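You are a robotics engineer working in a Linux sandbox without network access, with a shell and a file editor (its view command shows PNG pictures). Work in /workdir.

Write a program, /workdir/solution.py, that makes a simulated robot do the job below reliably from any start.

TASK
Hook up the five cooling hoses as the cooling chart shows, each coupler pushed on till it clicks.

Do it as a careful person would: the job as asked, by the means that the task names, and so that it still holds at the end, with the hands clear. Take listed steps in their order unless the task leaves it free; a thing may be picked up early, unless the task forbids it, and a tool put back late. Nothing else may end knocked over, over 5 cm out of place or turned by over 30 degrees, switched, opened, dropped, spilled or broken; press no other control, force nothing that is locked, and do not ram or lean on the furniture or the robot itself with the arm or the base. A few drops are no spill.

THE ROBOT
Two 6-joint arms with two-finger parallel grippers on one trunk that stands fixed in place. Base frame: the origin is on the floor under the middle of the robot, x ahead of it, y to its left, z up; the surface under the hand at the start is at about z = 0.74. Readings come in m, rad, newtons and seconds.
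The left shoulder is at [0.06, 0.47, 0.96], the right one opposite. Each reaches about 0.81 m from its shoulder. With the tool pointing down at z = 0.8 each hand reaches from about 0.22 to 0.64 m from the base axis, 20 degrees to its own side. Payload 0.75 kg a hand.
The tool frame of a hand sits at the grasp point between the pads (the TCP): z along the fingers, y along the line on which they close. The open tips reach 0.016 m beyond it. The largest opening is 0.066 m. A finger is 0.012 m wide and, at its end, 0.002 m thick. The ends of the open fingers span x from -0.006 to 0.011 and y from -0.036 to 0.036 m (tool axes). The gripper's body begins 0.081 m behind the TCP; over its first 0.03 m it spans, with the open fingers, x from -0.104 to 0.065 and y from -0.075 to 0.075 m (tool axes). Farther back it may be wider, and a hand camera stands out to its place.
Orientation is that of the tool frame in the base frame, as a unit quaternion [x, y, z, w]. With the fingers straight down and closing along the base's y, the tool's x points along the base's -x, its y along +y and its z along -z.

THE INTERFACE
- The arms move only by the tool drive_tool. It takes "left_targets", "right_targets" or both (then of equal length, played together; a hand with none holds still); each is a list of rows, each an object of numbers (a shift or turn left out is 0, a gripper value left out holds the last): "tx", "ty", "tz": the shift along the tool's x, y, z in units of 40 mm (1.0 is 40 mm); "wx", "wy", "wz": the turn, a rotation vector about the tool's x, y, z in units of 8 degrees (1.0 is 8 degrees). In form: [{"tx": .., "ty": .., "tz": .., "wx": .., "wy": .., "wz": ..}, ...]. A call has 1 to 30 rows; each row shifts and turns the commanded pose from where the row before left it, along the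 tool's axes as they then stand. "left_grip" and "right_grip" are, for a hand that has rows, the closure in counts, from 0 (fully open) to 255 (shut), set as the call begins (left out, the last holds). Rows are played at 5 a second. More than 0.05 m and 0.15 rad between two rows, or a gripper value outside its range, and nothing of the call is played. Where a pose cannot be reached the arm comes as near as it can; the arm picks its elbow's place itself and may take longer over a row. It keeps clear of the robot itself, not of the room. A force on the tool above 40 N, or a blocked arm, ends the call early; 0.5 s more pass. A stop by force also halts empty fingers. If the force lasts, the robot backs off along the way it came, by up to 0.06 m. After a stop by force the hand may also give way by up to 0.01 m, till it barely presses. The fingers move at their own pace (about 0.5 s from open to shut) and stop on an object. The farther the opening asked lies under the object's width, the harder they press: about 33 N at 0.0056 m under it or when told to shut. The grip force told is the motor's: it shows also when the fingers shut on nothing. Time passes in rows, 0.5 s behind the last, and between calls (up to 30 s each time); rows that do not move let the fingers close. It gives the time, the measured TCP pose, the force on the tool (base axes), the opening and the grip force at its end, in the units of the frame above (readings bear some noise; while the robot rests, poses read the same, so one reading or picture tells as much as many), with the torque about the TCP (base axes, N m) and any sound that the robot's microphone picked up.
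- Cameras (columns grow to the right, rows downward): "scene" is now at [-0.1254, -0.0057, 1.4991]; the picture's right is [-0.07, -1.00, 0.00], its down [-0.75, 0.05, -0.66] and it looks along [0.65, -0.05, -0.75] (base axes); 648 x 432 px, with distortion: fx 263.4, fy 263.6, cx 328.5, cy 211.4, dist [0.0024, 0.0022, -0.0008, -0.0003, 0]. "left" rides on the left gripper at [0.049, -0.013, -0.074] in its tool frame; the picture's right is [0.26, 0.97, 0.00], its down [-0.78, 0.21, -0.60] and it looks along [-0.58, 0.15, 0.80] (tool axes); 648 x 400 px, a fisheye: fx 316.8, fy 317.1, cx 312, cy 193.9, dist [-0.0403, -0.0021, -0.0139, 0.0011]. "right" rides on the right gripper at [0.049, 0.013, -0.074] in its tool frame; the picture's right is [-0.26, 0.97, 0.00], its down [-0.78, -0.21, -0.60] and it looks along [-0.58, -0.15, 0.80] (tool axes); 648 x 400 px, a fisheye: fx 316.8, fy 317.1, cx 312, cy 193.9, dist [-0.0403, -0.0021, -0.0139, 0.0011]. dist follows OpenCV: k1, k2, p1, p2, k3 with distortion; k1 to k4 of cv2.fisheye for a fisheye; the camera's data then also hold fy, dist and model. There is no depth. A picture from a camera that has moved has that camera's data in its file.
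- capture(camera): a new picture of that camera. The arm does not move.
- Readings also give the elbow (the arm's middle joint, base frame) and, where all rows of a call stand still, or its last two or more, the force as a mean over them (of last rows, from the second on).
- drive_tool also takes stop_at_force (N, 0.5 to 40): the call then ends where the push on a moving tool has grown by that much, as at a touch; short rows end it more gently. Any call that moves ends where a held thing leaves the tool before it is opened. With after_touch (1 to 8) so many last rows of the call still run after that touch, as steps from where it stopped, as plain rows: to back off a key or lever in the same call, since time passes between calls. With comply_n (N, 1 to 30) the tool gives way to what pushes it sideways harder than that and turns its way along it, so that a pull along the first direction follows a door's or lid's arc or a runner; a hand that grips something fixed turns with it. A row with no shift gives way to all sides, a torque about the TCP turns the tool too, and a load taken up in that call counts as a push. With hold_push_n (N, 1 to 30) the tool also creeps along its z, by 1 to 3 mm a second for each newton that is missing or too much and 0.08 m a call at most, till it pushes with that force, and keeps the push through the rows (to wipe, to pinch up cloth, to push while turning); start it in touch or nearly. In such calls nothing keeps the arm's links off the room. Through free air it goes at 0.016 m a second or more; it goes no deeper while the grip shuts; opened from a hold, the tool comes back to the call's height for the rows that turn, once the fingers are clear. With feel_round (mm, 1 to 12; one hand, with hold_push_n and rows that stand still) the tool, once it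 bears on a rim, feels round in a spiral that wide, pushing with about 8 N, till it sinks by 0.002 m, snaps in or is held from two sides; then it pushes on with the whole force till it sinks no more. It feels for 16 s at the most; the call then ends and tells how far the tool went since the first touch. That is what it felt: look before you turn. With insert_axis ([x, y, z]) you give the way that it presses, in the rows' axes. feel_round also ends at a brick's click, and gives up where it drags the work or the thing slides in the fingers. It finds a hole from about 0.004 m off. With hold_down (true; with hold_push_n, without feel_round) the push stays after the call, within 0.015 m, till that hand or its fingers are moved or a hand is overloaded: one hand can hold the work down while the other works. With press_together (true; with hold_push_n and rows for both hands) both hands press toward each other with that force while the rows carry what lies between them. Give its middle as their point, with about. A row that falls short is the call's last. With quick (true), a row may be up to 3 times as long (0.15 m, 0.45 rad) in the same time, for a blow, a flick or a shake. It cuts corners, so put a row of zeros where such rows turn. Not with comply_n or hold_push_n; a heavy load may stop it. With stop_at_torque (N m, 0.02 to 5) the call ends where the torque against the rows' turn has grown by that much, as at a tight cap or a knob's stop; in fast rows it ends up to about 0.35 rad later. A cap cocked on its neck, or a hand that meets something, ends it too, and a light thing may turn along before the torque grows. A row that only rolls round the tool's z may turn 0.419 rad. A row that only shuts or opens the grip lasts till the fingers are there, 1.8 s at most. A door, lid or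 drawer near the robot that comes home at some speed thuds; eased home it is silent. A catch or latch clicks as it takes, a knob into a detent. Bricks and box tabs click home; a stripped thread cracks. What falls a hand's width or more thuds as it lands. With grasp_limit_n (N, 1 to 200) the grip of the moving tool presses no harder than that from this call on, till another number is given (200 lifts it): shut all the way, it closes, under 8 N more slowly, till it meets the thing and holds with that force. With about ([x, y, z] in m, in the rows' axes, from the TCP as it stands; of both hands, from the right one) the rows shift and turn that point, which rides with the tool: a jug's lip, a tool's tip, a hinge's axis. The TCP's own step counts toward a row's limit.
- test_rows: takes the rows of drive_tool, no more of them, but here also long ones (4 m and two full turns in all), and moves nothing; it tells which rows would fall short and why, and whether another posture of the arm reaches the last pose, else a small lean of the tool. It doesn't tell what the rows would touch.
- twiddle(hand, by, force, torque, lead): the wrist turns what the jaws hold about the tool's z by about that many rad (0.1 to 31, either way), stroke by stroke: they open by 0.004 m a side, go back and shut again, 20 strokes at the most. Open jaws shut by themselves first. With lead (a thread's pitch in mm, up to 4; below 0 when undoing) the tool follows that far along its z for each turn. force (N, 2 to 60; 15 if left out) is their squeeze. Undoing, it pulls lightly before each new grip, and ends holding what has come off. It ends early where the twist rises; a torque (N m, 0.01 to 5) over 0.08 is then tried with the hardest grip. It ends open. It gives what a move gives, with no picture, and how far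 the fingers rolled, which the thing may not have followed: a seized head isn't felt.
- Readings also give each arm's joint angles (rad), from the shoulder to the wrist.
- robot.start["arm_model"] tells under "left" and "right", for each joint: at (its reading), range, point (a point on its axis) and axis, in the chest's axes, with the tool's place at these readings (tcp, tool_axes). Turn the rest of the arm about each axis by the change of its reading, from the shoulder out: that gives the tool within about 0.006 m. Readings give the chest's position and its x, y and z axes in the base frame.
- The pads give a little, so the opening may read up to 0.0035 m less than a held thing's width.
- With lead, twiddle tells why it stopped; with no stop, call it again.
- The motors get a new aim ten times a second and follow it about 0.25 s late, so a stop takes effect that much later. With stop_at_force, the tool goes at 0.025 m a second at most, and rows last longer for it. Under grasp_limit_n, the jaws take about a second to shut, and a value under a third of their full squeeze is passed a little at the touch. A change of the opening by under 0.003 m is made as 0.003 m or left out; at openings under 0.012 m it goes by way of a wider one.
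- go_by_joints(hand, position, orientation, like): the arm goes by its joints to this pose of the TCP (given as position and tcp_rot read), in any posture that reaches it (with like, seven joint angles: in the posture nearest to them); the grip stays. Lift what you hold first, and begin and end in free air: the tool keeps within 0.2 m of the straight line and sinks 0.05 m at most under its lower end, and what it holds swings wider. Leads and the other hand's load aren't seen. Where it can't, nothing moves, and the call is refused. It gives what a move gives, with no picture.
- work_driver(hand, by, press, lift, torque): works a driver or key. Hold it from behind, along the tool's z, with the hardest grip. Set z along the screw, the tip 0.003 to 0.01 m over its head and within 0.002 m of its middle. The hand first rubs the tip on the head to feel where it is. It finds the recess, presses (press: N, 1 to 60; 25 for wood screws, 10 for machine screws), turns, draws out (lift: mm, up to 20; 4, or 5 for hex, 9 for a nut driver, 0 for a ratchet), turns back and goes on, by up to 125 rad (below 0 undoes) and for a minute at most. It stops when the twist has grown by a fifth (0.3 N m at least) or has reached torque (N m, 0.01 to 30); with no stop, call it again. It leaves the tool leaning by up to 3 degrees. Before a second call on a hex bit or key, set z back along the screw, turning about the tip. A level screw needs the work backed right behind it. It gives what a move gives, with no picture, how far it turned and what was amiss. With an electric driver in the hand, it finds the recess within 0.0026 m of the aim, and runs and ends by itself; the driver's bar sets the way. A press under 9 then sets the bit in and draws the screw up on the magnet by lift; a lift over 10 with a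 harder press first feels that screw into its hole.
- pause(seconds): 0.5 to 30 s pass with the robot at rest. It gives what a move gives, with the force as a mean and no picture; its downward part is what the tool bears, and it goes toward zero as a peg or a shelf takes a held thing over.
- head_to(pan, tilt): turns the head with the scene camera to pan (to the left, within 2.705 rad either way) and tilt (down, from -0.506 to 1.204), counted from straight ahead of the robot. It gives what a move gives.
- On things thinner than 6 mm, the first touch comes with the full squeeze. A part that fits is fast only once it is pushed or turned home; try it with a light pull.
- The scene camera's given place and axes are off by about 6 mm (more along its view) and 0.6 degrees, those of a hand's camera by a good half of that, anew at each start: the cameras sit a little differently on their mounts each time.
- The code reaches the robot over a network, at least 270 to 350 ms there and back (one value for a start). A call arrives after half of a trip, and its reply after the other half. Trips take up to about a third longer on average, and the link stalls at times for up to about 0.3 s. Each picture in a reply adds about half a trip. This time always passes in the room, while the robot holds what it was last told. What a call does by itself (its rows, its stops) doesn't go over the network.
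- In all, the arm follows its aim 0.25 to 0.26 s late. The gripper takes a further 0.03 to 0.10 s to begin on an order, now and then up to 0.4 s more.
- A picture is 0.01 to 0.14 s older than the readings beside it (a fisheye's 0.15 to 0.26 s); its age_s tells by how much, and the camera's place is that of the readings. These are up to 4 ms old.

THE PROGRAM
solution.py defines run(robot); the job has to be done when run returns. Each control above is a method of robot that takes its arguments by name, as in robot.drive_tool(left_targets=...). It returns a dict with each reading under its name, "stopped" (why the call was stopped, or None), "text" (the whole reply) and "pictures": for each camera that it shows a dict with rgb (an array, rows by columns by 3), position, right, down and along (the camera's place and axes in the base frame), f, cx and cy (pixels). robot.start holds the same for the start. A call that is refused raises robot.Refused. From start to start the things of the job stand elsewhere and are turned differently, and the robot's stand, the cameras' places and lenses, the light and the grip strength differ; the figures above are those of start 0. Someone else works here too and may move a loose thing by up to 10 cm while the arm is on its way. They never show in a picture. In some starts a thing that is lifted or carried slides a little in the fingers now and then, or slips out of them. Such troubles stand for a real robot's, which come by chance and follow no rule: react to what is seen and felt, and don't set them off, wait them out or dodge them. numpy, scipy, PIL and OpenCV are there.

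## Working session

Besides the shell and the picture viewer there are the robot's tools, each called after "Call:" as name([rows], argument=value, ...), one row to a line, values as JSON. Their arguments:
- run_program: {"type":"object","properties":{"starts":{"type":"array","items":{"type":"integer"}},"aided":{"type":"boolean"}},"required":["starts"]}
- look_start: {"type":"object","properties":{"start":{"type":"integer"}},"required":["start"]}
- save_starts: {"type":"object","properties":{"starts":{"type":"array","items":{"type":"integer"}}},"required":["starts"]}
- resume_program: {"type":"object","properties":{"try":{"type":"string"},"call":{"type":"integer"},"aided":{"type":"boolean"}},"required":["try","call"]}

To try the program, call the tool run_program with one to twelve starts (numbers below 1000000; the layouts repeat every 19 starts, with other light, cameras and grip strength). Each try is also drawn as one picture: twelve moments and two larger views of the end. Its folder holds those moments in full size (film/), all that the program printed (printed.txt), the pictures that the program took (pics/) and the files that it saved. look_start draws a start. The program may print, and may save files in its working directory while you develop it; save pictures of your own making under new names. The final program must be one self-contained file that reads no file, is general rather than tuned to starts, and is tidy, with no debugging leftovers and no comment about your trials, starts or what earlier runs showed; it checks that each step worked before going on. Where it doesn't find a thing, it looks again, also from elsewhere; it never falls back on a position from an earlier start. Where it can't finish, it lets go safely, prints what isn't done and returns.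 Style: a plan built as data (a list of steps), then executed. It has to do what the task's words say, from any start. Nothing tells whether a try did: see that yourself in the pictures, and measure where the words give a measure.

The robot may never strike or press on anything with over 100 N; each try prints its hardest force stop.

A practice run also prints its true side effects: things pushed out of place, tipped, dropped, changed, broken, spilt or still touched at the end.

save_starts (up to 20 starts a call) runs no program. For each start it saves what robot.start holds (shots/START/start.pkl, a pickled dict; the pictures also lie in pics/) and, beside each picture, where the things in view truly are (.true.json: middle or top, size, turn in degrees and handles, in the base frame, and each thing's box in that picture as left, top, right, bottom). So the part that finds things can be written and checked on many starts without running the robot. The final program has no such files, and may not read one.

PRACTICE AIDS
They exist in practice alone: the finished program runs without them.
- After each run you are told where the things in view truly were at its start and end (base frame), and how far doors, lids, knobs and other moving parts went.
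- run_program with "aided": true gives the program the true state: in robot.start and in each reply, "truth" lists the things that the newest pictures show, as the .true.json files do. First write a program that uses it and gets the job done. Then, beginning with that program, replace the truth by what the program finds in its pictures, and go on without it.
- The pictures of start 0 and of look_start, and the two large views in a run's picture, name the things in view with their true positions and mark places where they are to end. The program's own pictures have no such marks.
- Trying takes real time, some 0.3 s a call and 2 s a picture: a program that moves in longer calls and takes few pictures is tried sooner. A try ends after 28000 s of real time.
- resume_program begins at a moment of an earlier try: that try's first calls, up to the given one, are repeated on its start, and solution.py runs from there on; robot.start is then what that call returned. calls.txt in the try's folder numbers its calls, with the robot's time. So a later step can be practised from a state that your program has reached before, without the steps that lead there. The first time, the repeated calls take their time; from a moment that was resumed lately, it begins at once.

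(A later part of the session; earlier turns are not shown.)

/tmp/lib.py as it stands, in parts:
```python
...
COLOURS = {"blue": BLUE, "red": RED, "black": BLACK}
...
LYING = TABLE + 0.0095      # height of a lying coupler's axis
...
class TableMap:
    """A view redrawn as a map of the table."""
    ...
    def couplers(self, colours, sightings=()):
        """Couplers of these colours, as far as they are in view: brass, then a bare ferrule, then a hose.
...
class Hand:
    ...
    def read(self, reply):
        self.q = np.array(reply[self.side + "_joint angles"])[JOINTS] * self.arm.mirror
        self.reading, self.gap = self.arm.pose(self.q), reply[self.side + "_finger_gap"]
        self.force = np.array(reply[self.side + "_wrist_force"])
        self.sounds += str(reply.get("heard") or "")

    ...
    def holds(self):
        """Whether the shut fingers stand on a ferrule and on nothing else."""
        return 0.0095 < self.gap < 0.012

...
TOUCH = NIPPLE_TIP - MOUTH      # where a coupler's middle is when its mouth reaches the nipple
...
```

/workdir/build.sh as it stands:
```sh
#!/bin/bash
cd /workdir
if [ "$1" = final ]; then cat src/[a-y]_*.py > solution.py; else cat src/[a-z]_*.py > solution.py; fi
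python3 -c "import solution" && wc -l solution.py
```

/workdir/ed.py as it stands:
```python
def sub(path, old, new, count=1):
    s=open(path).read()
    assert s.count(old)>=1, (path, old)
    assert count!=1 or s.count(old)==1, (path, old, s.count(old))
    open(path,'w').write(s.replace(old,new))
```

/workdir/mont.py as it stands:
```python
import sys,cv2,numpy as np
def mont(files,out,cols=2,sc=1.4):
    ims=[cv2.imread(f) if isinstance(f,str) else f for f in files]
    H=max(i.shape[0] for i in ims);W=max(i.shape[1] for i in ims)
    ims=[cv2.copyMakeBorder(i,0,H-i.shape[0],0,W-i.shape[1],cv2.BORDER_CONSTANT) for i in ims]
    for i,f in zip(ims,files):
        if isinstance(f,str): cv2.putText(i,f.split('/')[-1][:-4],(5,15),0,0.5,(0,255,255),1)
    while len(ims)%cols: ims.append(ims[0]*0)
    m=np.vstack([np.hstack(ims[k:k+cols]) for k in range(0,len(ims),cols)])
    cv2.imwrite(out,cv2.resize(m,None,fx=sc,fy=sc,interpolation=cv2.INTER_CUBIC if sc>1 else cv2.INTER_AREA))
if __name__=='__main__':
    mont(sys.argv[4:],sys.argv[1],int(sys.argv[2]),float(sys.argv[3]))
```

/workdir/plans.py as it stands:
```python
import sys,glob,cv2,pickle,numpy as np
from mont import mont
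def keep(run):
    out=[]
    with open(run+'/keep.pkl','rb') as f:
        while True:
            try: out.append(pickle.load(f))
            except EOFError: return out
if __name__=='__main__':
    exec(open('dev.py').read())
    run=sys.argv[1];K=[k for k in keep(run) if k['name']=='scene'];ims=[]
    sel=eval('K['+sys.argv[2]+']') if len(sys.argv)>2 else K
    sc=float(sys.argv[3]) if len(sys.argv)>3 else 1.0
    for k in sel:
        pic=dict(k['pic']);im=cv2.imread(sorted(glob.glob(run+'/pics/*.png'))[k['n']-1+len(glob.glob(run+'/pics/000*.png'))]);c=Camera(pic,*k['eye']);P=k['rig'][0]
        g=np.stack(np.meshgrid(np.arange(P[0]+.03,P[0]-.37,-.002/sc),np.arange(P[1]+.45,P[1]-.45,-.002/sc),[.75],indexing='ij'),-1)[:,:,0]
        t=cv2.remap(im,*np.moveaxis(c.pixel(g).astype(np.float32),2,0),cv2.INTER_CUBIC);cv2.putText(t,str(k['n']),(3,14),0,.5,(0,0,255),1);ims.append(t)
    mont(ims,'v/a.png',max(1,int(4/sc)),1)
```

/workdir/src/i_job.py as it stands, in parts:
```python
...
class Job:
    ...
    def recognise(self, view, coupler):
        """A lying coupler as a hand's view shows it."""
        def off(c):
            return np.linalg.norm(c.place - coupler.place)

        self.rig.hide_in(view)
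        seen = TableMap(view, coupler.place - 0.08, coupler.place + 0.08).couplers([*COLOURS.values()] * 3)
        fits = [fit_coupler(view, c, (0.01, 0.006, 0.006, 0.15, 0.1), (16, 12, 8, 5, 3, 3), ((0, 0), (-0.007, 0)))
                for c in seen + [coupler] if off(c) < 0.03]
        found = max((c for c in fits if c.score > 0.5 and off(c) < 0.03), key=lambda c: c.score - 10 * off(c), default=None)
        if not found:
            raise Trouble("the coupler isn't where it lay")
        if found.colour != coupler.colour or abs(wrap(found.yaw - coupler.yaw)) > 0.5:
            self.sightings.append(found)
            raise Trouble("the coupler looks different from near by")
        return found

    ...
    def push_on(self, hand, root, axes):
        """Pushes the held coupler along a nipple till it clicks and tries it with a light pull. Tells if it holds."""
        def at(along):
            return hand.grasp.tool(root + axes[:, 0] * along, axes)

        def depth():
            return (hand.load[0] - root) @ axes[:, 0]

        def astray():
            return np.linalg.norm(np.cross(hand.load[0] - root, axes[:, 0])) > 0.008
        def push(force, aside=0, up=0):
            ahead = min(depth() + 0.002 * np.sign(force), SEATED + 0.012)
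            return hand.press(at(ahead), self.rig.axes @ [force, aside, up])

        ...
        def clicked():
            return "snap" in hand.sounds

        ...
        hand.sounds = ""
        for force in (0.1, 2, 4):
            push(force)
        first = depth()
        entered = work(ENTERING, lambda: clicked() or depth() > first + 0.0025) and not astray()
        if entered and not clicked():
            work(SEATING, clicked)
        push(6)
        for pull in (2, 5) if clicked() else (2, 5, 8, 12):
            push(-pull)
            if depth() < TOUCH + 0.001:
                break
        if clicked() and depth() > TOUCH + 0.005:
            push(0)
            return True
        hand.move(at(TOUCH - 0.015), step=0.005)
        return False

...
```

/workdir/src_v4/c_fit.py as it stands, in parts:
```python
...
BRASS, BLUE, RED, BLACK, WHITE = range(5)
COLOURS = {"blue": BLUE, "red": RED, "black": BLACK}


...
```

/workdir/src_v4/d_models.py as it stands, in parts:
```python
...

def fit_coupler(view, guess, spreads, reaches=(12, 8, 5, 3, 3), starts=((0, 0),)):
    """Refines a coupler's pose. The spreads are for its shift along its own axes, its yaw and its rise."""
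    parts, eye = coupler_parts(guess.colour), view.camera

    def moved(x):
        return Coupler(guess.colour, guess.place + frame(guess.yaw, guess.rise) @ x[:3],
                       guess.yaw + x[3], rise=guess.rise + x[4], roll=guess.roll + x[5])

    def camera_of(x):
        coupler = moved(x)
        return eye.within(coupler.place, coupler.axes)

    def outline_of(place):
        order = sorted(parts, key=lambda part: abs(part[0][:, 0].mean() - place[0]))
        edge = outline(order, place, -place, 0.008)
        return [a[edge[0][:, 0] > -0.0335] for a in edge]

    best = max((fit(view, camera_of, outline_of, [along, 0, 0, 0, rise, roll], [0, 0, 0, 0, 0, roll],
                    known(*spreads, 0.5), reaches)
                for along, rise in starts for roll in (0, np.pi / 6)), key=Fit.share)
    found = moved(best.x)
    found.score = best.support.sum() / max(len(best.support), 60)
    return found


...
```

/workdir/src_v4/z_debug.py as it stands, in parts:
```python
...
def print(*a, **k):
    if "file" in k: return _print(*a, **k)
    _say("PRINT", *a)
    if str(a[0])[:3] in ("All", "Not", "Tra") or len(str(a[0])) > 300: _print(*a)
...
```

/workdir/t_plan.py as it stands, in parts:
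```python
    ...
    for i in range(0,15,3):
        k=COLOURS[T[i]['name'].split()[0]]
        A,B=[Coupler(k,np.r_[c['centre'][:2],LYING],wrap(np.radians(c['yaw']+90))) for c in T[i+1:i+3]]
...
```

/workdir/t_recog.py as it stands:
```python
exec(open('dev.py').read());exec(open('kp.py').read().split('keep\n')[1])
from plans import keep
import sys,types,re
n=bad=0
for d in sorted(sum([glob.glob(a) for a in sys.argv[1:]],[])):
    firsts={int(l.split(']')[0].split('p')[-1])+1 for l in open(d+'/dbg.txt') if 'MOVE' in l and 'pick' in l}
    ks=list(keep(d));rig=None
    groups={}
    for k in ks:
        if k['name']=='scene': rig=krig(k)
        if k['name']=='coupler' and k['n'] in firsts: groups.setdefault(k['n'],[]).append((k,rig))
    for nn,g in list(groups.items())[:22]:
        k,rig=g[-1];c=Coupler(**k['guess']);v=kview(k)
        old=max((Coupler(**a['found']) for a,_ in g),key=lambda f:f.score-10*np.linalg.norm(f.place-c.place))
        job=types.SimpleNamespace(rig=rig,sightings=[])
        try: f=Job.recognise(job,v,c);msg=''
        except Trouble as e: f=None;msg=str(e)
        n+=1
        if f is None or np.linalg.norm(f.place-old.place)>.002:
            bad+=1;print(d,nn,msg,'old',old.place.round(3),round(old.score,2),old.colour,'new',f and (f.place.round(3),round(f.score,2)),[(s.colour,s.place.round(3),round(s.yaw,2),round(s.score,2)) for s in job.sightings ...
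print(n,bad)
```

```bash
cd /workdir && for s in 59 45; do awk '/PLUG D/{p=1} p{print} /survey/{if(p) exit}' runs/028_start$s/dbg.txt | cut -c1-190; echo; done; ls runs/028_start59 | grep -v jpg
```

```text
[415 757s p59] PLUG D right [0.3 0. ] lever 0.159
[416 760s p59]     move [-1.7, -0.3, 1.7] [-0.1, -0.1, -0.2] 0.0108 [1.1, -0.4, -0.6]
[417 760s p60]   fit r[16.4, -0.3, -15.7] yaw-0.2 rise-6.9 roll48.1 s0.56
[417 760s p60]   rig [-1.0, 0.6, 0.8] [0.1, -0.5, -0.0] 0.76
[418 763s p60]     move [-0.1, 0.9, -0.5] [0.1, 0.2, 0.1] 0.0108 [1.2, -0.9, -0.3]
[419 763s p61]   fit r[17.6, -0.4, -16.7] yaw-0.2 rise-6.1 roll84.4 s0.68
[419 763s p61]   rig [0.5, -1.0, -1.2] [-0.1, -0.2, -0.2] 0.65
[420 765s p61]     move [1.0, 2.1, 0.7] [0.0, -0.2, -0.0] 0.0108 [0.6, -2.1, -0.7]
[421 766s p61]     move [-1.0, -2.1, -2.1] [0.0, 0.2, -0.0] 0.0108 [1.2, -0.9, 0.6]
[422 767s p61]     move [1.3, 0.7, -0.2] [0.2, 0.2, 0.1] 0.0108 [0.4, -1.3, 0.7]
[423 768s p61]     move [0.3, -0.2, 0.2] [0.2, 0.3, 0.1] 0.0108 [0.3, -1.2, 0.6]
[424 770s p61]     move [-0.3, -0.8, -0.7] [0.1, 0.4, 0.1] 0.0108 [0.3, -1.2, 0.6]
[425 771s p61]     press 0 [-42.2, -0.2, 0.1] [0.2, 0.3, -0.0] [-7.6, -1.7, 2.5] 0.0108 [0. 0.]
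[426 773s p61]     press 2 [-39.9, -0.9, 1.1] [0.1, 0.1, -0.1] [-5.3, -1.2, 1.9] 0.0108 [0. 0.]
[427 774s p61]     press 4 [-37.5, -0.2, -0.4] [0.1, 0.1, 0.1] [-10.2, -1.9, -0.1] 0.0108 [0. 0.]
[428 776s p61]     press 6 [-35.9, -0.3, 0.2] [-0.1, 0.2, 0.1] [-12.9, -2.6, 0.7] 0.0108 [0. 0.]
[429 777s p61]     press 9 [-32.9, -0.3, 0.5] [-0.1, -0.1, 0.2] [-15.6, -1.7, 0.9] 0.0108 [0. 0.]
[430 778s p61]     press 12 [-32.3, -0.0, -0.0] [-0.3, 0.2, 0.3] [-23.4, -3.3, 0.4] 0.0108 [0. 0.]
[431 780s p61]     press 15 [-32.1, -0.2, -0.5] [-0.2, 0.4, 0.4] [-25.1, -3.0, 1.0] 0.0108 [0. 0.]
[432 782s p61]     press 18 [-31.1, -0.3, 0.2] [-0.2, 0.2, 0.3] [-33.2, -4.5, 1.7] 0.011 [0. 0.]
[433 783s p61]     press 20 [-30.2, 0.3, 0.7] [-0.2, 0.2, 0.4] [-35.3, -5.2, 1.7] 0.011 [0. 0.]
[434 784s p61]     press 22 [-30.3, 0.4, 0.7] [-0.2, 0.2, 0.5] [-36.2, -6.0, -0.2] 0.011 [0. 0.]
[435 786s p61]     press 20 [-30.1, 0.2, -0.5] [-0.2, 0.4, 0.3] [-30.8, -3.8, 5.3] 0.0108 [ 0. -4.]
[436 787s p61]     press 20 [-28.4, 0.5, 0.4] [-0.2, -0.0, 0.4] [-33.0, -5.0, -5.4] 0.0108 [0. 4.]
[437 789s p61]     press 20 [-28.2, -0.1, -0.2] [-0.1, 0.1, 0.2] [-31.1, -8.2, 1.3] 0.0108 [4. 0.]
[438 790s p61]     press 20 [-27.9, -0.3, -0.4] [-0.2, 0.2, 0.5] [-27.6, 1.5, 0.8] 0.0108 [-4.  0.]
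[439 792s p61] HEARD snap
[439 792s p61]     press 23 [-26.2, -0.0, -1.8] [-0.2, -0.1, 0.4] [-28.2, -3.2, 6.4] 0.011 [ 0. -7.]
[440 793s p61]     press 6 [-26.1, 0.1, -1.5] [-0.0, 0.3, 0.3] [-17.5, -3.9, 1.5] 0.0108 [0. 0.]
[441 795s p61]     press -2 [-27.0, -0.3, -1.6] [-0.1, -0.4, 0.1] [19.0, 4.5, -12.0] 0.0108 [-0.  0.]
[442 796s p61]     press -5 [-28.4, -0.0, -1.0] [0.0, -0.4, 0.3] [15.7, 4.0, -10.6] 0.0108 [-0.  0.]
[443 798s p61]     press 0 [-29.1, -0.0, -0.6] [0.1, 0.1, 0.1] [1.1, -1.0, -6.4] 0.011 [0. 0.]
[443 798s p61] pushed True
[444 799s p61]     grip 148 0.0278
[445 800s p61]     move [-0.8, -1.7, 0.1] [0.1, 0.1, -0.1] 0.0278 [0.3, -1.2, 0.6]
[446 802s p61]     grip 0 0.066
[447 803s p61]     move [0.2, 0.3, 0.5] [-0.1, -0.1, 0.1] 0.066 [0.3, -1.2, 0.6]
[449 805s p62] survey b['A','3'] b['B','1'] k['2','5']0.38 r['4','D'] r['6','C']

[309 575s p44] PLUG D right [0.09 0.  ] lever 0.092
[310 576s p44]     move [-0.2, 1.2, -0.5] [0.1, 0.2, 0.0] 0.011 [0.2, -0.6, 0.8]
[311 576s p45]   fit r[19.8, -0.4, -10.7] yaw-0.2 rise3.4 roll-1.8 s0.85
[311 576s p45]   rig [2.0, -1.2, 0.2] [-0.3, -0.5, -0.5] 0.83
[312 579s p45]     move [-1.3, 0.3, -0.4] [-0.0, 0.0, 0.1] 0.011 [0.8, -0.8, 1.1]
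[313 579s p46]   fit r[21.4, -0.6, -11.1] yaw-0.6 rise1.9 roll-12.0 s0.84
[313 579s p46]   rig [1.7, 0.3, 0.8] [-0.1, 0.1, 0.2] 0.77
[314 581s p46]     move [-0.2, -0.2, 0.8] [0.1, 0.1, 0.5] 0.011 [0.9, -0.7, 0.6]
[315 583s p46]     move [-0.1, -0.1, -1.3] [-0.2, 0.4, 0.3] 0.011 [1.0, -0.6, 1.4]
[316 584s p46]     move [-0.4, 0.3, 0.5] [-0.0, 0.2, 0.1] 0.011 [1.2, -0.8, 1.1]
[317 585s p46]     move [-0.5, 0.5, -0.3] [-0.0, 0.4, 0.1] 0.011 [1.5, -1.1, 1.3]
[318 586s p46]     move [0.3, -0.5, 0.9] [-0.1, 0.4, 0.2] 0.011 [1.5, -1.1, 1.3]
[319 588s p46]     press 0 [-39.5, -0.4, -0.6] [-0.0, 0.3, 0.1] [-8.1, -0.3, 1.5] 0.011 [0. 0.]
[320 589s p46]     press 2 [-37.3, -0.7, 0.3] [0.0, 0.2, 0.1] [-8.6, -2.3, 1.6] 0.011 [0. 0.]
[321 590s p46]     press 4 [-36.1, -0.4, 0.1] [-0.0, 0.5, -0.1] [-13.5, -0.9, 3.0] 0.011 [0. 0.]
[322 592s p46]     press 6 [-35.2, -0.2, 0.0] [-0.0, 0.5, -0.0] [-15.7, 0.4, 0.7] 0.011 [0. 0.]
[323 593s p46]     press 9 [-32.5, -0.4, 0.7] [-0.3, 0.1, 0.3] [-14.1, 0.2, 1.7] 0.011 [0. 0.]
[324 595s p46]     press 12 [-31.7, -0.3, 0.7] [-0.1, 0.2, 0.2] [-25.7, -0.2, 3.8] 0.011 [0. 0.]
[325 596s p46]     press 15 [-30.2, -0.4, 0.2] [-0.3, 0.3, 0.6] [-28.9, -3.2, 2.9] 0.011 [0. 0.]
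[326 598s p46]     press 18 [-26.1, -0.2, 1.3] [-0.2, -0.3, 0.4] [-24.3, -0.2, 0.0] 0.0108 [0. 0.]
[327 599s p46] HEARD snap
[327 599s p46]     press 20 [-24.4, 0.2, 0.7] [-0.3, 0.0, 0.4] [-32.8, 0.2, 4.0] 0.0108 [0. 0.]
[328 600s p46]     press 6 [-24.6, -0.2, -0.7] [-0.3, 0.6, 0.3] [-20.8, -1.3, 6.0] 0.0108 [0. 0.]
[329 602s p46]     press -2 [-25.2, 0.1, -0.5] [-0.2, 0.1, 0.3] [14.5, 1.5, -8.1] 0.0108 [-0.  0.]
[330 603s p46]     press -5 [-25.3, 0.3, 0.2] [0.0, -0.6, 0.3] [15.6, 1.7, -9.7] 0.0108 [-0.  0.]
[331 605s p46]     press 0 [-26.1, 0.4, 0.6] [-0.1, 0.0, 0.5] [-1.1, -0.1, -3.1] 0.0108 [0. 0.]
[331 605s p46] pushed True
[332 606s p46]     grip 148 0.0277
[333 608s p46]     move [-0.0, -0.8, 2.3] [0.2, -0.3, -0.1] 0.0277 [1.5, -1.1, 1.3]
[334 609s p46]     grip 0 0.0659
[335 611s p46]     move [1.4, -1.4, 2.9] [0.2, -0.0, -0.0] 0.0659 [1.5, -1.1, 1.3]
[337 612s p47] survey b['A','3'] b['B','1'] k['2','5'] r['D',(446,-261,22)] r[(426,-557,0),(446,-663,0)]

calls.txt
dbg.txt
film
film.png
keep.pkl
pics
printed.txt
solution.py
```

```bash
cd /workdir && for d in runs/028_start*; do echo "== $d $(grep -c MOVE $d/dbg.txt) moves"; grep -E "PRINT|STOPPED|pushed F|OVER|HEARD" $d/dbg.txt | grep -v "All five" | grep -v "HEARD snap" | cut -c1-130; done
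cat > seat.py <<'EOF'
import sys,glob,numpy as np,re
from plans import keep
for d in sorted(sum([glob.glob(a) for a in sys.argv[1:]],[])):
    ks=[k for k in keep(d) if k['name']=='scene' and k['truth']]
    T=[t for t in ks[-1]['truth'] if 'coupler' in t['name']]
    xs=np.array([t['centre'] for t in T]);xs=xs[np.argsort(-xs[:,1])]
    print(d,len(xs),((xs[:,0]-np.median(xs[:,0]))*1000).round(1).tolist(),round(np.median(xs[:,0]),4))
EOF
python3 seat.py "runs/02[3678]_start*"
```

```text
== runs/028_start45 12 moves
== runs/028_start47 12 moves
[119 232s p18] pushed False
== runs/028_start54 14 moves
== runs/028_start55 11 moves
== runs/028_start56 14 moves
[287 562s p42] PRINT pick: the coupler slipped or caught on something
[288 563s p42] STOPPED stopped in row 1 (left hand): the held thing left the tool; the commanded pose is now the measured one
[288 563s p42] HEARD thud
== runs/028_start57 13 moves
[294 536s p44] STOPPED stopped in row 3 (left hand): the force on the tool passed its limit at 40 N (the readings are from after t
[294 536s p44]     press OVER 20 [-29.3, -0.3, 0.4] [0.7, 0.1, -0.7] [-0.3, 0.2, 1.3] 0.0109 [0. 0.]
== runs/028_start59 12 moves
[174 348s p26] STOPPED stopped in row 3 (right hand): the force on the tool passed its limit at 40 N (the readings are from after 
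[174 348s p26]     press OVER 22 [-27.3, -0.2, 0.8] [-0.8, -0.4, 0.5] [5.8, 6.9, 1.5] 0.0108 [0. 0.]
== runs/028_start62 14 moves
[208 416s p32] STOPPED stopped in row 7 (right hand): the held thing left the tool; the commanded pose is now the measured one
[208 416s p32] PRINT pick: the coupler slipped or caught on something
== runs/028_start63 12 moves
[203 376s p31] HEARD thud
== runs/028_start65 16 moves
[406 819s p58] STOPPED stopped in row 3 (right hand): the force on the tool passed its limit at 40 N (the readings are from after 
[406 819s p58]     press OVER 20 [-25.8, 0.3, -0.8] [-0.6, -0.6, 0.3] [-3.2, -4.1, 1.2] 0.0109 [0. 0.]
== runs/028_start67 16 moves
[477 894s p67] PRINT pick: the coupler isn't where it lay
== runs/028_start71 16 moves
[139 324s p23] HEARD thud
runs/023_start0 10 [1.0, 0.0, 0.0, 0.0, 0.0, 1.0, 0.0, 1.0, -123.0, 1.0] 0.525
runs/023_start1 10 [0.0, 0.0, -89.0, 0.0, 0.0, 1.0, 0.0, 0.0, 0.0, 0.0] 0.475
runs/023_start10 10 [0.0, 1.0, 0.0, 1.0, 0.0, 1.0, -46.0, 0.0, -105.0, -140.0] 0.525
runs/023_start12 10 [1.0, 0.0, 0.0, 0.0, 0.0, 1.0, 0.0, -97.0, 0.0, 0.0] 0.525
runs/023_start13 10 [1.0, 0.0, 0.0, 0.0, 0.0, -1.0, 0.0, -58.0, 0.0, 0.0] 0.525
runs/023_start16 10 [0.5, -0.5, 0.5, 0.5, 0.5, -0.5, 0.5, -82.5, -0.5, -0.5] 0.5255
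runs/023_start2 10 [-1.0, 0.0, 1.0, 0.0, 1.0, 0.0, 0.0, 0.0, -117.0, 0.0] 0.525
runs/023_start3 10 [-1.0, -1.0, -101.0, 0.0, 0.0, -1.0, 0.0, 0.0, 0.0, 0.0] 0.476
runs/023_start5 10 [-0.5, 0.5, -0.5, 0.5, 0.5, 0.5, -0.5, -158.5, 0.5, -0.5] 0.5255
runs/023_start6 10 [0.0, 0.0, -91.0, 1.0, 1.0, 0.0, 0.0, 0.0, 0.0, 1.0] 0.525
runs/023_start7 10 [0.0, 1.0, 0.0, 1.0, 0.0, 0.0, 1.0, -90.0, 0.0, 0.0] 0.525
runs/023_start8 10 [0.0, 0.0, 1.0, 1.0, 0.0, 0.0, 1.0, -98.0, 0.0, 0.0] 0.525
runs/026_start40 10 [0.0, 0.0, 1.0, 0.0, 1.0, 0.0, 1.0, 0.0, 0.0, 0.0] 0.525
runs/026_start43 10 [0.0, 0.0, 0.0, -1.0, 0.0, 0.0, 0.0, 0.0, -1.0, 0.0] 0.526
runs/027_start38 10 [-1.0, -1.0, 0.0, 0.0, -1.0, 0.0, 0.0, 0.0, 0.0, 0.0] 0.526
runs/027_start39 10 [0.0, 0.0, 0.0, 0.0, 0.0, 0.0, 0.0, 0.0, -1.0, 0.0] 0.476
runs/027_start41 10 [0.0, -1.0, -1.0, -1.0, 0.0, 0.0, 0.0, 0.0, 0.0, -1.0] 0.476
runs/027_start42 10 [0.0, 0.0, 0.0, 0.0, 0.0, 0.0, 0.0, 0.0, -1.0, -1.0] 0.476
runs/027_start44 10 [-1.0, -1.0, 0.0, 0.0, 0.0, 0.0, -1.0, 0.0, -1.0, 0.0] 0.526
runs/027_start46 10 [0.0, -1.0, 0.0, 0.0, 0.0, -1.0, 0.0, 0.0, 0.0, 0.0] 0.526
runs/027_start48 10 [1.0, 0.0, 0.0, 0.0, 0.0, 0.0, 1.0, 0.0, 0.0, 0.0] 0.525
runs/027_start49 10 [0.0, 0.0, 0.0, 0.0, 1.0, 0.0, 1.0, 0.0, 1.0, 1.0] 0.525
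runs/027_start50 10 [0.0, 0.0, 0.0, 0.0, 0.0, 0.0, 0.0, 0.0, 0.0, 0.0] 0.526
runs/027_start51 10 [-1.0, 0.0, 0.0, 0.0, 0.0, 0.0, 0.0, -1.0, 0.0, -1.0] 0.526
runs/027_start52 10 [-1.0, 0.0, 0.0, 0.0, 0.0, 0.0, -1.0, 0.0, 0.0, -1.0] 0.526
runs/027_start53 10 [0.0, 0.0, 0.0, 0.0, 0.0, 0.0, 0.0, 0.0, -1.0, 0.0] 0.526
runs/028_start45 10 [-1.0, 0.0, 0.0, 0.0, 0.0, 0.0, 0.0, -1.0, 0.0, -2.0] 0.526
runs/028_start47 10 [0.0, -1.0, -1.0, 0.0, 0.0, 0.0, 0.0, -1.0, 0.0, 0.0] 0.476
runs/028_start54 10 [0.0, 0.0, 0.0, 0.0, 0.0, -1.0, 0.0, -1.0, -1.0, 0.0] 0.526
runs/028_start55 10 [0.0, 0.0, 0.0, -1.0, 0.0, 0.0, 0.0, 0.0, -1.0, 0.0] 0.526
runs/028_start56 10 [-1.0, 0.0, 0.0, 0.0, -1.0, 0.0, 0.0, 0.0, -1.0, -1.0] 0.476
runs/028_start57 10 [-1.0, 0.0, 0.0, -1.0, 0.0, 0.0, 0.0, 0.0, 0.0, -1.0] 0.526
runs/028_start59 10 [0.0, 0.0, 0.0, 0.0, 0.0, 0.0, 0.0, 0.0, -1.0, -3.0] 0.526
runs/028_start62 10 [-0.5, 0.5, 0.5, -0.5, -0.5, 0.5, 0.5, -0.5, -0.5, 0.5] 0.5255
runs/028_start63 10 [0.0, 0.0, 0.0, -1.0, 0.0, 0.0, 0.0, -1.0, 0.0, 0.0] 0.526
runs/028_start65 10 [-1.0, -1.0, 0.0, 0.0, -1.0, -1.0, 0.0, 0.0, 0.0, 0.0] 0.526
runs/028_start67 10 [-0.5, -0.5, 0.5, -0.5, -0.5, -0.5, 0.5, 0.5, 0.5, 0.5] 0.5255
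runs/028_start71 10 [0.0, 0.0, 0.0, 0.0, 0.0, 0.0, 0.0, 0.0, 0.0, 0.0] 0.526
```

```bash
cd /workdir && cp solution.py /tmp/solution_v5.py && cat > solution.py <<'EOF'
import numpy as np
from scipy.spatial.transform import Rotation
def run(robot):
    def show(tag, r):
        c = robot.capture(camera="right")
        T = [t for t in c["truth"] if "coupler" in t["name"] and t["centre"][1] < -0.3]
        print(tag, np.round(r["right_position"], 4).tolist(), r["right_wrist_force"], r.get("heard"), r.get("stopped"), [t["centre"] for t in T])
    r = robot.start
    show("start", r)
    def step(dx):
        R = Rotation.from_quat(r["right_tcp_rot"]).as_matrix()
        v = R.T @ np.array([dx, 0, 0]) / 0.04
        return robot.drive_tool(right_targets=[dict(tx=v[0], ty=v[1], tz=v[2])] + [dict(tx=0)] * 2)
    for dx in [-0.004] * 12:
        r = step(dx); show(dx, r)
EOF
```

```text
(no output)
```

Call:
resume_program(try="runs/028_start59", call=439, aided=true)

```text
start 59: the program ran to its end; ended at 816 s after 25 calls; force stops 2, the hardest at 40 N; side effects: cw end4b is still touched; picture: runs/029_start59/film.png
truly, at the start (base frame, m): blue hose middle [0.323, 0.318, 0.746]; blue hose coupler middle [0.449, 0.319, 0.75], turned -115.0 degrees; blue hose coupler middle [0.404, 0.221, 0.75], turned -115.0 degrees; blue hose middle [0.327, -0.02, 0.749]; blue hose coupler middle [0.446, -0.014, 0.75], turned -113.0 degrees; blue hose coupler middle [0.427, -0.09, 0.75], turned -102.0 degrees; black hose middle [0.337, -0.364, 0.746]; black hose coupler middle [0.458, -0.33, 0.75], turned -99.0 degrees; black hose coupler middle [0.44, -0.436, 0.75], turned -99.0 degrees; red hose middle [0.358, -0.006, 0.746]; red hose coupler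 middle [0.466, 0.058, 0.75], turned -84.0 degrees; red hose coupler middle [0.477, -0.049, 0.75], turned -84.0 degrees; red hose middle [0.378, -0.179, 0.746]; red hose coupler middle [0.504, -0.173, 0.75], turned -113.0 degrees; red hose coupler middle [0.463, -0.272, 0.75], turned -113.0 degrees
truly, at the end (base frame, m): blue hose middle [0.426, 0.099, 0.772]; blue hose coupler middle [0.526, 0.225, 0.785], turned -89.0 degrees; blue hose coupler middle [0.526, -0.025, 0.785], turned -91.0 degrees; blue hose middle [0.412, 0.128, 0.774]; blue hose coupler middle [0.526, 0.175, 0.786], turned -90.0 degrees; blue hose coupler middle [0.526, 0.075, 0.785], turned -91.0 degrees; black hose middle [0.416, -0.05, 0.765]; black hose coupler middle [0.526, 0.025, 0.785], turned -89.0 degrees; black hose coupler middle [0.526, -0.125, 0.785], turned -89.0 degrees; red hose middle [0.413, -0.226, 0.765]; red hose coupler middle [0.526, -0.175, 0.785], turned -89.0 degrees; red hose coupler middle [0.525, -0.275, 0.785], turned -90.0 degrees; red hose middle [0.424, -0.2, 0.781]; red hose coupler middle [0.526, -0.075, 0.786], turned -89.0 degrees; red hose coupler middle [0.523, -0.325, 0.788], turned -96.0 degrees
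start [0.5111, -0.3241, 0.7963] [-27.7, -3.1, 7.3] snap None [[0.526, -0.325, 0.786]]
-0.004 [0.5113, -0.324, 0.7959] [-15.6, 2.6, 4.9] None None [[0.526, -0.325, 0.786]]
-0.004 [0.5113, -0.324, 0.7951] [-7.1, 4.6, 0.7] None None [[0.526, -0.325, 0.785]]
-0.004 [0.5111, -0.324, 0.7949] [-2.3, 5.5, -2.6] None None [[0.526, -0.325, 0.785]]
-0.004 [0.5108, -0.3241, 0.7947] [4.2, 7.7, -6.5] None None [[0.526, -0.325, 0.785]]
-0.004 [0.5106, -0.3241, 0.7946] [8.2, 7.5, -9.8] None None [[0.526, -0.325, 0.785]]
-0.004 [0.5103, -0.3244, 0.7948] [14.1, 9.1, -14.0] None None [[0.526, -0.325, 0.785]]
-0.004 [0.5094, -0.3248, 0.7976] [14.9, 9.0, -16.3] None None [[0.525, -0.325, 0.786]]
-0.004 [0.5087, -0.325, 0.7989] [20.9, 9.6, -16.5] None None [[0.525, -0.326, 0.787]]
-0.004 [0.5082, -0.3251, 0.8001] [25.1, 11.4, -16.8] None None [[0.525, -0.326, 0.787]]
-0.004 [0.507, -0.3251, 0.8015] [30.2, 12.5, -19.5] None None [[0.524, -0.326, 0.788]]
-0.004 [0.506, -0.3252, 0.8028] [-2.7, -0.2, -3.4] None stopped in row 3 (right hand): the force on the tool passed its limit at 40 N (the readings are from after the stop); the commanded pose is now the measured one [[0.523, -0.326, 0.788]]
-0.004 [0.5059, -0.325, 0.8025] [8.6, 1.8, -3.7] None None [[0.523, -0.325, 0.788]]
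```

```bash
cd /workdir && cat > /tmp/e3.py <<'EOF'
from ed import sub
j='src/i_job.py'
sub(j,'''        push(6)
        for pull in (2, 5) if clicked() else (2, 5, 8, 12):
            push(-pull)
            if depth() < TOUCH + 0.001:
                break
        if clicked() and depth() > TOUCH + 0.005:
            push(0)
            return True
''','''        push(6)
        if clicked():
            push(0)
            return True
        for pull in (2, 5, 8, 12):
            push(-pull)
            if depth() < TOUCH + 0.001:
                break
''')
sub(j,'"""Pushes the held coupler along a nipple till it clicks and tries it with a light pull. Tells if it holds."""','"""Pushes the held coupler along a nipple. Tells whether it clicked; if not, it is drawn off again."""')
EOF
python3 /tmp/e3.py && ./build.sh; f(){ awk -v a=$2 -v b=$3 '{n=substr($1,2)+0} n>=a&&n<=b' runs/028_start$1/dbg.txt | cut -c1-210; echo ------; }; f 67 470 488; f 47 96 140 | grep -v "   move"
```

```text
1779 solution.py
[470 882s p65]     grip 148 0.0279
[471 883s p65]     move [1.7, -0.6, 2.4] [-0.1, 0.1, -0.0] 0.0279 [2.3, -0.5, 1.6]
[472 885s p65]     grip 0 0.066
[473 886s p65]     move [2.3, 0.2, 3.3] [0.0, -0.1, 0.3] 0.066 [2.3, -0.5, 1.6]
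[475 888s p66] survey b['A','3'] b['B','1'] k['2','5'] r['4','D'] r['6',(428,-173,-37)]
[475 888s p66] MOVE 5 0.0 right pick:(428,-173,-37),20 plug:C
[476 894s p66]     move [-0.2, -0.3, -0.0] [-0.1, -0.0, 0.1] 0.035 [0.0, 0.0, 0.0]
[477 894s p67]   fit r[431.2, -178.4, 746.9] yaw-32.4 rise-6.4 roll1.7 s0.44
[477 894s p67]   fit r[429.5, -176.9, 749.0] yaw-32.7 rise-7.3 roll-1.0 s0.44
[477 894s p67] TROUBLE in pick the coupler isn't where it lay
[477 894s p67] PRINT pick: the coupler isn't where it lay
[477 894s p67]   release
[478 896s p67]     grip 148 0.0279
[479 897s p67]     move [-0.8, -0.2, -0.5] [0.2, 0.1, -0.0] 0.0279 [0.0, 0.0, 0.0]
[480 899s p67]     grip 0 0.066
[481 900s p67]     move [-1.0, -0.3, -1.6] [0.1, 0.1, 0.0] 0.066 [0.0, 0.0, 0.0]
[483 903s p68] survey b['A','3'] b['B','1'] k['2','5'] r['4','D'] r['6',(428,-173,-37)]
[483 903s p68] MOVE 5 1.6 right pick:(428,-173,-37),25 plug:C
[484 908s p68]     move [-0.2, -0.1, -0.8] [-0.3, 0.1, 0.1] 0.035 [0.0, 0.0, 0.0]
[485 908s p69]   fit r[426.2, -172.4, 763.7] yaw-30.7 rise8.8 roll0.3 s0.79
[485 908s p69]   fit r[426.9, -175.8, 752.2] yaw-32.8 rise-0.9 roll18.8 s0.33
[486 910s p69]     move [0.1, -0.4, -1.4] [-0.2, -0.0, 0.1] 0.0279 [-0.0, 0.2, 0.7]
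[487 910s p70]   fit r[425.9, -170.6, 765.0] yaw-30.9 rise8.5 roll4.3 s0.87
[488 912s p70]     move [0.6, 0.0, 0.8] [-0.1, -0.0, -0.0] 0.022 [-0.4, 0.2, 0.1]
------
[96 196s p18]   fit r[18.3, -0.5, -11.5] yaw-0.9 rise4.7 roll50.4 s0.65
[96 196s p18]   rig [0.4, 0.1, -0.6] [-0.1, 0.0, -0.1] 0.78
[102 206s p18]     press 0 [-44.6, -0.4, -2.1] [-0.2, 0.9, -0.0] [-11.8, -4.2, 3.5] 0.0108 [0. 0.]
[103 208s p18]     press 2 [-44.8, 0.2, -2.7] [-0.1, 1.1, -0.0] [-9.4, -1.1, 2.9] 0.0108 [0. 0.]
[104 209s p18]     press 4 [-44.7, 0.4, -2.6] [-0.3, 1.0, 0.2] [-10.9, -1.7, 0.9] 0.0108 [0. 0.]
[105 211s p18]     press 6 [-44.7, 0.4, -2.6] [-0.3, 1.0, 0.1] [-14.0, -1.1, -1.5] 0.0108 [0. 0.]
[106 212s p18]     press 9 [-44.6, 0.2, -2.5] [-0.3, 0.9, -0.0] [-13.4, 0.1, -0.8] 0.0108 [0. 0.]
[107 214s p18]     press 12 [-44.8, 0.2, -2.9] [-0.4, 1.0, 0.1] [-16.0, 1.0, 1.9] 0.0108 [0. 0.]
[108 215s p18]     press 15 [-43.3, 0.4, -2.2] [-0.5, 0.7, 0.5] [-22.0, -1.4, -0.5] 0.0108 [0. 0.]
[109 217s p18]     press 10 [-43.2, 0.3, -2.9] [-0.5, 0.7, 0.4] [-16.0, -0.6, 4.4] 0.0108 [ 0. -4.]
[110 218s p18]     press 10 [-44.1, -0.1, -3.9] [-0.5, 1.1, 0.7] [-17.4, -1.4, -4.3] 0.0108 [0. 4.]
[111 220s p18]     press 10 [-43.7, 0.9, -3.0] [-0.2, 0.9, 0.1] [-14.4, -4.0, 1.1] 0.0108 [4. 0.]
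[112 222s p18]     press 10 [-43.9, 0.7, -3.8] [-0.4, 0.9, 0.5] [-17.8, 2.7, 0.0] 0.0108 [-4.  0.]
[113 223s p18]     press 14 [-43.5, 0.5, -3.8] [-0.3, 0.9, 0.5] [-19.4, 0.6, 5.1] 0.0108 [ 0. -7.]
[114 224s p18]     press 14 [-42.9, 0.9, -4.4] [-0.4, 0.8, 0.4] [-26.2, -2.7, -8.2] 0.0108 [0. 7.]
[115 226s p18]     press 14 [-43.0, 0.9, -4.0] [-0.3, 0.8, 0.3] [-24.4, -10.2, -0.6] 0.0108 [7. 0.]
[116 228s p18]     press 14 [-43.1, 1.0, -4.2] [-0.5, 1.0, 0.7] [-22.5, 6.2, -1.2] 0.0108 [-7.  0.]
[117 229s p18]     press 6 [-43.3, 0.3, -4.2] [-0.4, 1.0, 0.6] [-8.9, 2.5, 1.0] 0.0108 [0. 0.]
[118 230s p18]     press -2 [-45.2, -0.9, -0.7] [-0.2, 0.1, 0.1] [7.7, 2.9, -5.5] 0.0108 [-0.  0.]
[119 232s p18] pushed False
[121 233s p19]   fit r[19.4, -0.9, -11.4] yaw-1.4 rise4.6 roll47.8 s0.67
[121 233s p19]   rig [0.3, -2.0, -0.8] [-0.5, 0.1, -0.2] 0.67
[127 242s p19]     press 0 [-41.7, 0.4, -0.9] [0.3, 0.3, -0.2] [-7.4, -1.5, 1.4] 0.0108 [0. 0.]
[128 244s p19]     press 2 [-40.1, -0.3, -0.7] [0.3, 0.3, 0.1] [-6.9, -0.4, 1.0] 0.0108 [0. 0.]
[129 245s p19]     press 4 [-39.1, -0.6, -1.8] [0.0, 0.6, -0.1] [-11.6, -2.9, 0.0] 0.0108 [0. 0.]
[130 247s p19]     press 6 [-37.6, -0.1, -1.1] [-0.0, 0.5, 0.0] [-10.9, -1.3, -0.8] 0.0108 [0. 0.]
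[131 248s p19]     press 9 [-34.5, -0.1, -1.4] [-0.1, 0.4, 0.1] [-17.8, -2.7, -0.3] 0.0108 [0. 0.]
[132 250s p19]     press 12 [-33.8, -0.1, -2.0] [-0.4, 0.5, 0.5] [-23.4, -3.2, 1.0] 0.0108 [0. 0.]
[133 251s p19]     press 15 [-32.4, 0.2, -1.7] [-0.3, 0.5, 0.1] [-30.1, -5.4, 2.9] 0.0108 [0. 0.]
[134 253s p19] HEARD snap
[134 253s p19]     press 18 [-28.4, 0.6, -1.6] [-0.1, 0.3, 0.4] [-28.2, -3.1, -1.4] 0.0108 [0. 0.]
[135 254s p19]     press 6 [-29.0, 0.4, -1.6] [-0.1, 0.5, 0.2] [-17.4, -2.8, 2.4] 0.0108 [0. 0.]
[136 256s p19]     press -2 [-28.9, -0.8, -1.3] [-0.1, -0.1, -0.1] [16.8, 5.1, -12.1] 0.0108 [-0.  0.]
[137 257s p19]     press -5 [-28.6, -0.9, -0.9] [0.1, -0.3, -0.0] [17.5, 5.3, -9.9] 0.0112 [-0.  0.]
[138 259s p19]     press 0 [-29.1, -0.3, -0.4] [0.1, 0.2, 0.0] [-0.9, 0.5, -6.7] 0.0112 [0. 0.]
[138 259s p19] pushed True
[139 261s p19]     grip 148 0.0281
------
```

```bash
cd /workdir && cat > /tmp/e4.py <<'EOF'
from ed import sub
j='src/i_job.py'
sub(j,'''        """A lying coupler as a hand's view shows it."""''','''        """A coupler that lies on the table or on a hose, as a hand's view shows it."""''')
sub(j,'''        seen = TableMap(view, coupler.place - 0.08, coupler.place + 0.08).couplers([*COLOURS.values()] * 3)
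''','''        maps = [TableMap(view, coupler.place - 0.08, coupler.place + 0.08, LYING + up) for up in (0, 0.013)]
        seen = [c for table in maps for c in table.couplers([*COLOURS.values()] * 3)]
''')
EOF
python3 /tmp/e4.py && ./build.sh && (timeout 570 python3 t_recog.py "runs/027_start*" > /tmp/r1.txt 2>&1 &) ; timeout 560 python3 t_recog.py "runs/028_start*" | cut -c1-250 | head -40; sleep 5; cat /tmp/r1.txt | cut -c1-250
```

```text
1780 solution.py
runs/028_start45 10  old [0.514 0.005 0.747] 0.9 2 new (array([0.512, 0.004, 0.749]), np.float64(0.89)) [] 0.52
runs/028_start45 43  old [ 0.447 -0.596  0.749] 0.97 2 new (array([ 0.446, -0.596,  0.75 ]), np.float64(0.98)) [] 0.26
runs/028_start45 53  old [ 0.44  -0.649  0.748] 0.88 2 new (array([ 0.438, -0.649,  0.75 ]), np.float64(0.91)) [] 0.0
runs/028_start47 29  old [ 0.366 -0.176  0.747] 0.85 2 new (array([ 0.364, -0.177,  0.749]), np.float64(0.83)) [] 0.65
runs/028_start56 13  old [ 0.431 -0.009  0.748] 0.89 1 new (array([ 0.429, -0.009,  0.75 ]), np.float64(0.9)) [] -0.26
runs/028_start59 18  old [ 0.432 -0.151  0.746] 0.88 2 new (array([ 0.428, -0.152,  0.749]), np.float64(0.86)) [] 0.52
runs/028_start59 43  old [0.435 0.517 0.749] 0.85 1 new (array([0.433, 0.517, 0.751]), np.float64(0.86)) [] -0.26
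runs/028_start62 44  old [ 0.398 -0.011  0.747] 0.94 3 new (array([ 0.397, -0.011,  0.748]), np.float64(0.96)) [] 0.79
runs/028_start63 25  old [ 0.417 -0.009  0.749] 0.9 3 new (array([ 0.415, -0.01 ,  0.75 ]), np.float64(0.91)) [] 0.65
runs/028_start65 35  old [0.522 0.332 0.747] 0.85 1 new (array([0.52 , 0.332, 0.749]), np.float64(0.89)) [] 0.0
runs/028_start65 70  old [ 0.451 -0.092  0.749] 0.83 2 new (array([ 0.448, -0.092,  0.751]), np.float64(0.86)) [] 0.26
runs/028_start67 52  old [ 0.442 -0.283  0.748] 0.92 2 new (array([ 0.44 , -0.283,  0.75 ]), np.float64(0.94)) [] -0.13
runs/028_start67 67  old [ 0.429 -0.177  0.749] 0.44 2 new (array([ 0.424, -0.17 ,  0.765]), np.float64(0.81)) [] -0.65
runs/028_start71 16  old [ 0.464 -0.234  0.752] 0.89 3 new (array([ 0.463, -0.234,  0.754]), np.float64(0.91)) [] 0.13
runs/028_start71 22  old [ 0.444 -0.042  0.751] 0.91 3 new (array([ 0.442, -0.043,  0.753]), np.float64(0.9)) [] 0.52
runs/028_start71 65  old [ 0.439 -0.514  0.752] 0.87 2 new (array([ 0.437, -0.514,  0.754]), np.float64(0.86)) [] 0.26
162 16
runs/027_start38 9  old [ 0.392 -0.052  0.75 ] 0.94 2 new (array([ 0.39 , -0.051,  0.752]), np.float64(0.98)) [] -0.13
runs/027_start38 50  old [0.413 0.261 0.748] 0.88 1 new (array([0.412, 0.26 , 0.75 ]), np.float64(0.9)) [] 0.65
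runs/027_start41 30  old [0.341 0.108 0.746] 0.9 2 new (array([0.339, 0.108, 0.748]), np.float64(0.91)) [] -0.39
runs/027_start42 13  old [0.448 0.066 0.747] 0.92 2 new (array([0.446, 0.066, 0.748]), np.float64(0.93)) [] 0.39
runs/027_start42 16  old [ 0.461 -0.404  0.748] 0.88 3 new (array([ 0.46 , -0.404,  0.75 ]), np.float64(0.93)) [] 0.13
runs/027_start44 15 the coupler looks different from near by old [ 0.449 -0.316  0.762] 0.83 2 new None [(2, array([ 0.449, -0.316,  0.762]), np.float64(-0.53), np.float64(0.83))] 0.13
runs/027_start44 32  old [0.476 0.098 0.746] 0.88 2 new (array([0.474, 0.098, 0.747]), np.float64(0.89)) [] -0.13
runs/027_start46 47  old [0.442 0.181 0.749] 0.86 1 new (array([0.44 , 0.182, 0.751]), np.float64(0.88)) [] -0.26
runs/027_start48 35  old [0.464 0.201 0.746] 0.89 1 new (array([0.463, 0.201, 0.748]), np.float64(0.9)) [] 0.13
runs/027_start48 65  old [ 0.426 -0.496  0.748] 0.9 2 new (array([ 0.424, -0.496,  0.749]), np.float64(0.92)) [] 0.26
runs/027_start49 13  old [0.356 0.028 0.749] 0.87 2 new (array([0.354, 0.029, 0.751]), np.float64(0.93)) [] -0.39
runs/027_start49 29  old [0.457 0.352 0.753] 0.87 1 new (array([0.456, 0.352, 0.754]), np.float64(0.91)) [] 0.26
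runs/027_start50 28  old [0.413 0.089 0.748] 0.75 1 new (array([0.412, 0.09 , 0.75 ]), np.float64(0.78)) [] -0.65
runs/027_start50 33  old [ 0.388 -0.06   0.747] 0.86 2 new (array([ 0.386, -0.059,  0.749]), np.float64(0.89)) [] -0.39
runs/027_start51 46  old [0.381 0.627 0.749] 0.88 2 new (array([0.379, 0.626, 0.751]), np.float64(0.91)) [] 0.13
runs/027_start52 13  old [0.438 0.015 0.749] 0.91 2 new (array([0.435, 0.014, 0.752]), np.float64(0.93)) [] 0.26
runs/027_start53 15  old [0.416 0.028 0.744] 0.88 1 new (array([0.415, 0.027, 0.746]), np.float64(0.89)) [] 0.65
runs/027_start53 57  old [ 0.396 -0.562  0.75 ] 0.9 2 new (array([ 0.393, -0.562,  0.753]), np.float64(0.89)) [] 0.26
165 18
```

```bash
cd /workdir && cat > /tmp/e5.py <<'EOF'
from ed import sub
j='src/i_job.py'
s=open(j).read()
a=s.index('        maps = [TableMap(view'); b=s.index('        if not found:\n')
s=s[:a]+'''        fits = []
        for level in (LYING, LYING + 0.013):
            seen = TableMap(view, coupler.place - 0.08, coupler.place + 0.08, level).couplers([*COLOURS.values()] * 3)
            fits += [fit_coupler(view, c, (0.01, 0.006, 0.006, 0.15, 0.1), WIDE_SEARCH, ((0, 0), (-0.007, 0)))
                     for c in seen + [coupler] if off(c) < 0.03]
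            found = max((c for c in fits if c.score > 0.5 and off(c) < 0.03),
                        key=lambda c: c.score - 10 * off(c), default=None)
            if found and found.score > 0.7:
                break
'''+s[b:]
s=s.replace('(16, 12, 8, 5, 3, 3)','WIDE_SEARCH')
open(j,'w').write(s)
d='src/d_models.py'
sub(d,'(16, 12, 8, 5, 3, 3)','WIDE_SEARCH')
sub(d,'reaches=(12, 8, 5, 3, 3)','reaches=WIDE_SEARCH[1:]')
sub('src/c_fit.py','''COLOURS = {"blue": BLUE, "red": RED, "black": BLACK}
''','''COLOURS = (BLUE, RED, BLACK)
WIDE_SEARCH = (16, 12, 8, 5, 3, 3)      # how many pixels off an edge is looked for, round by round
''')
import glob
for f in glob.glob('src/*.py'):
    s=open(f).read(); t=s.replace('[*COLOURS.values()] * 3','COLOURS * 3').replace('COLOURS.values()','COLOURS')
    if t!=s: open(f,'w').write(t)
EOF
python3 /tmp/e5.py && grep -n "COLOURS" src/*.py | cut -c1-150; sed -i "s/k=COLOURS\[T/k=dict(blue=1,red=2,black=3)[T/" t_plan.py; ./build.sh final; awk 'length>120{print FILENAME": "FNR": "length}' src/[a-y]*.py; python3 -m pyflakes solution.py 2>&1 | head; python3 - <<'EOF'
import ast,re,collections
s=open('/workdir/solution.py').read();t=ast.parse(s)
names=collections.Counter(re.findall(r'[A-Za-z_]\w*',s))
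for n in ast.walk(t):
    if isinstance(n,(ast.FunctionDef,ast.ClassDef)) and names[n.name]<2: print('unused',n.name)
    if isinstance(n,ast.Name) and isinstance(n.ctx,ast.Store) and names[n.id]<2: print('unused var',n.id)
    if isinstance(n,ast.Attribute) and isinstance(n.ctx,ast.Store) and names[n.attr]<2: print('unused attr',n.attr)
    if isinstance(n,ast.alias) and names[n.asname or n.name]<2: print('unused import',n.name)
EOF
```

```text
src/c_fit.py:6:COLOURS = (BLUE, RED, BLACK)
src/e_plan.py:86:        scores = np.zeros((len(COLOURS) + 1,) + body.shape)
src/e_plan.py:87:        for k in COLOURS:
src/f_scene.py:152:    for colour in COLOURS:
src/i_job.py:91:            seen = TableMap(view, coupler.place - 0.08, coupler.place + 0.08, level).couplers(COLOURS * 3)
1690 solution.py
src/d_models.py: 88: 122
src/d_models.py: 121: 123
src/d_models.py: 122: 121
src/e_plan.py: 109: 121
src/e_plan.py: 126: 123
src/h_moves.py: 13: 121
src/h_moves.py: 98: 126
src/h_moves.py: 124: 126
src/h_moves.py: 143: 121
src/h_moves.py: 156: 125
src/h_moves.py: 185: 129
src/h_moves.py: 252: 122
src/h_moves.py: 261: 122
src/i_job.py: 151: 128
python3.13: No module named pyflakes
```

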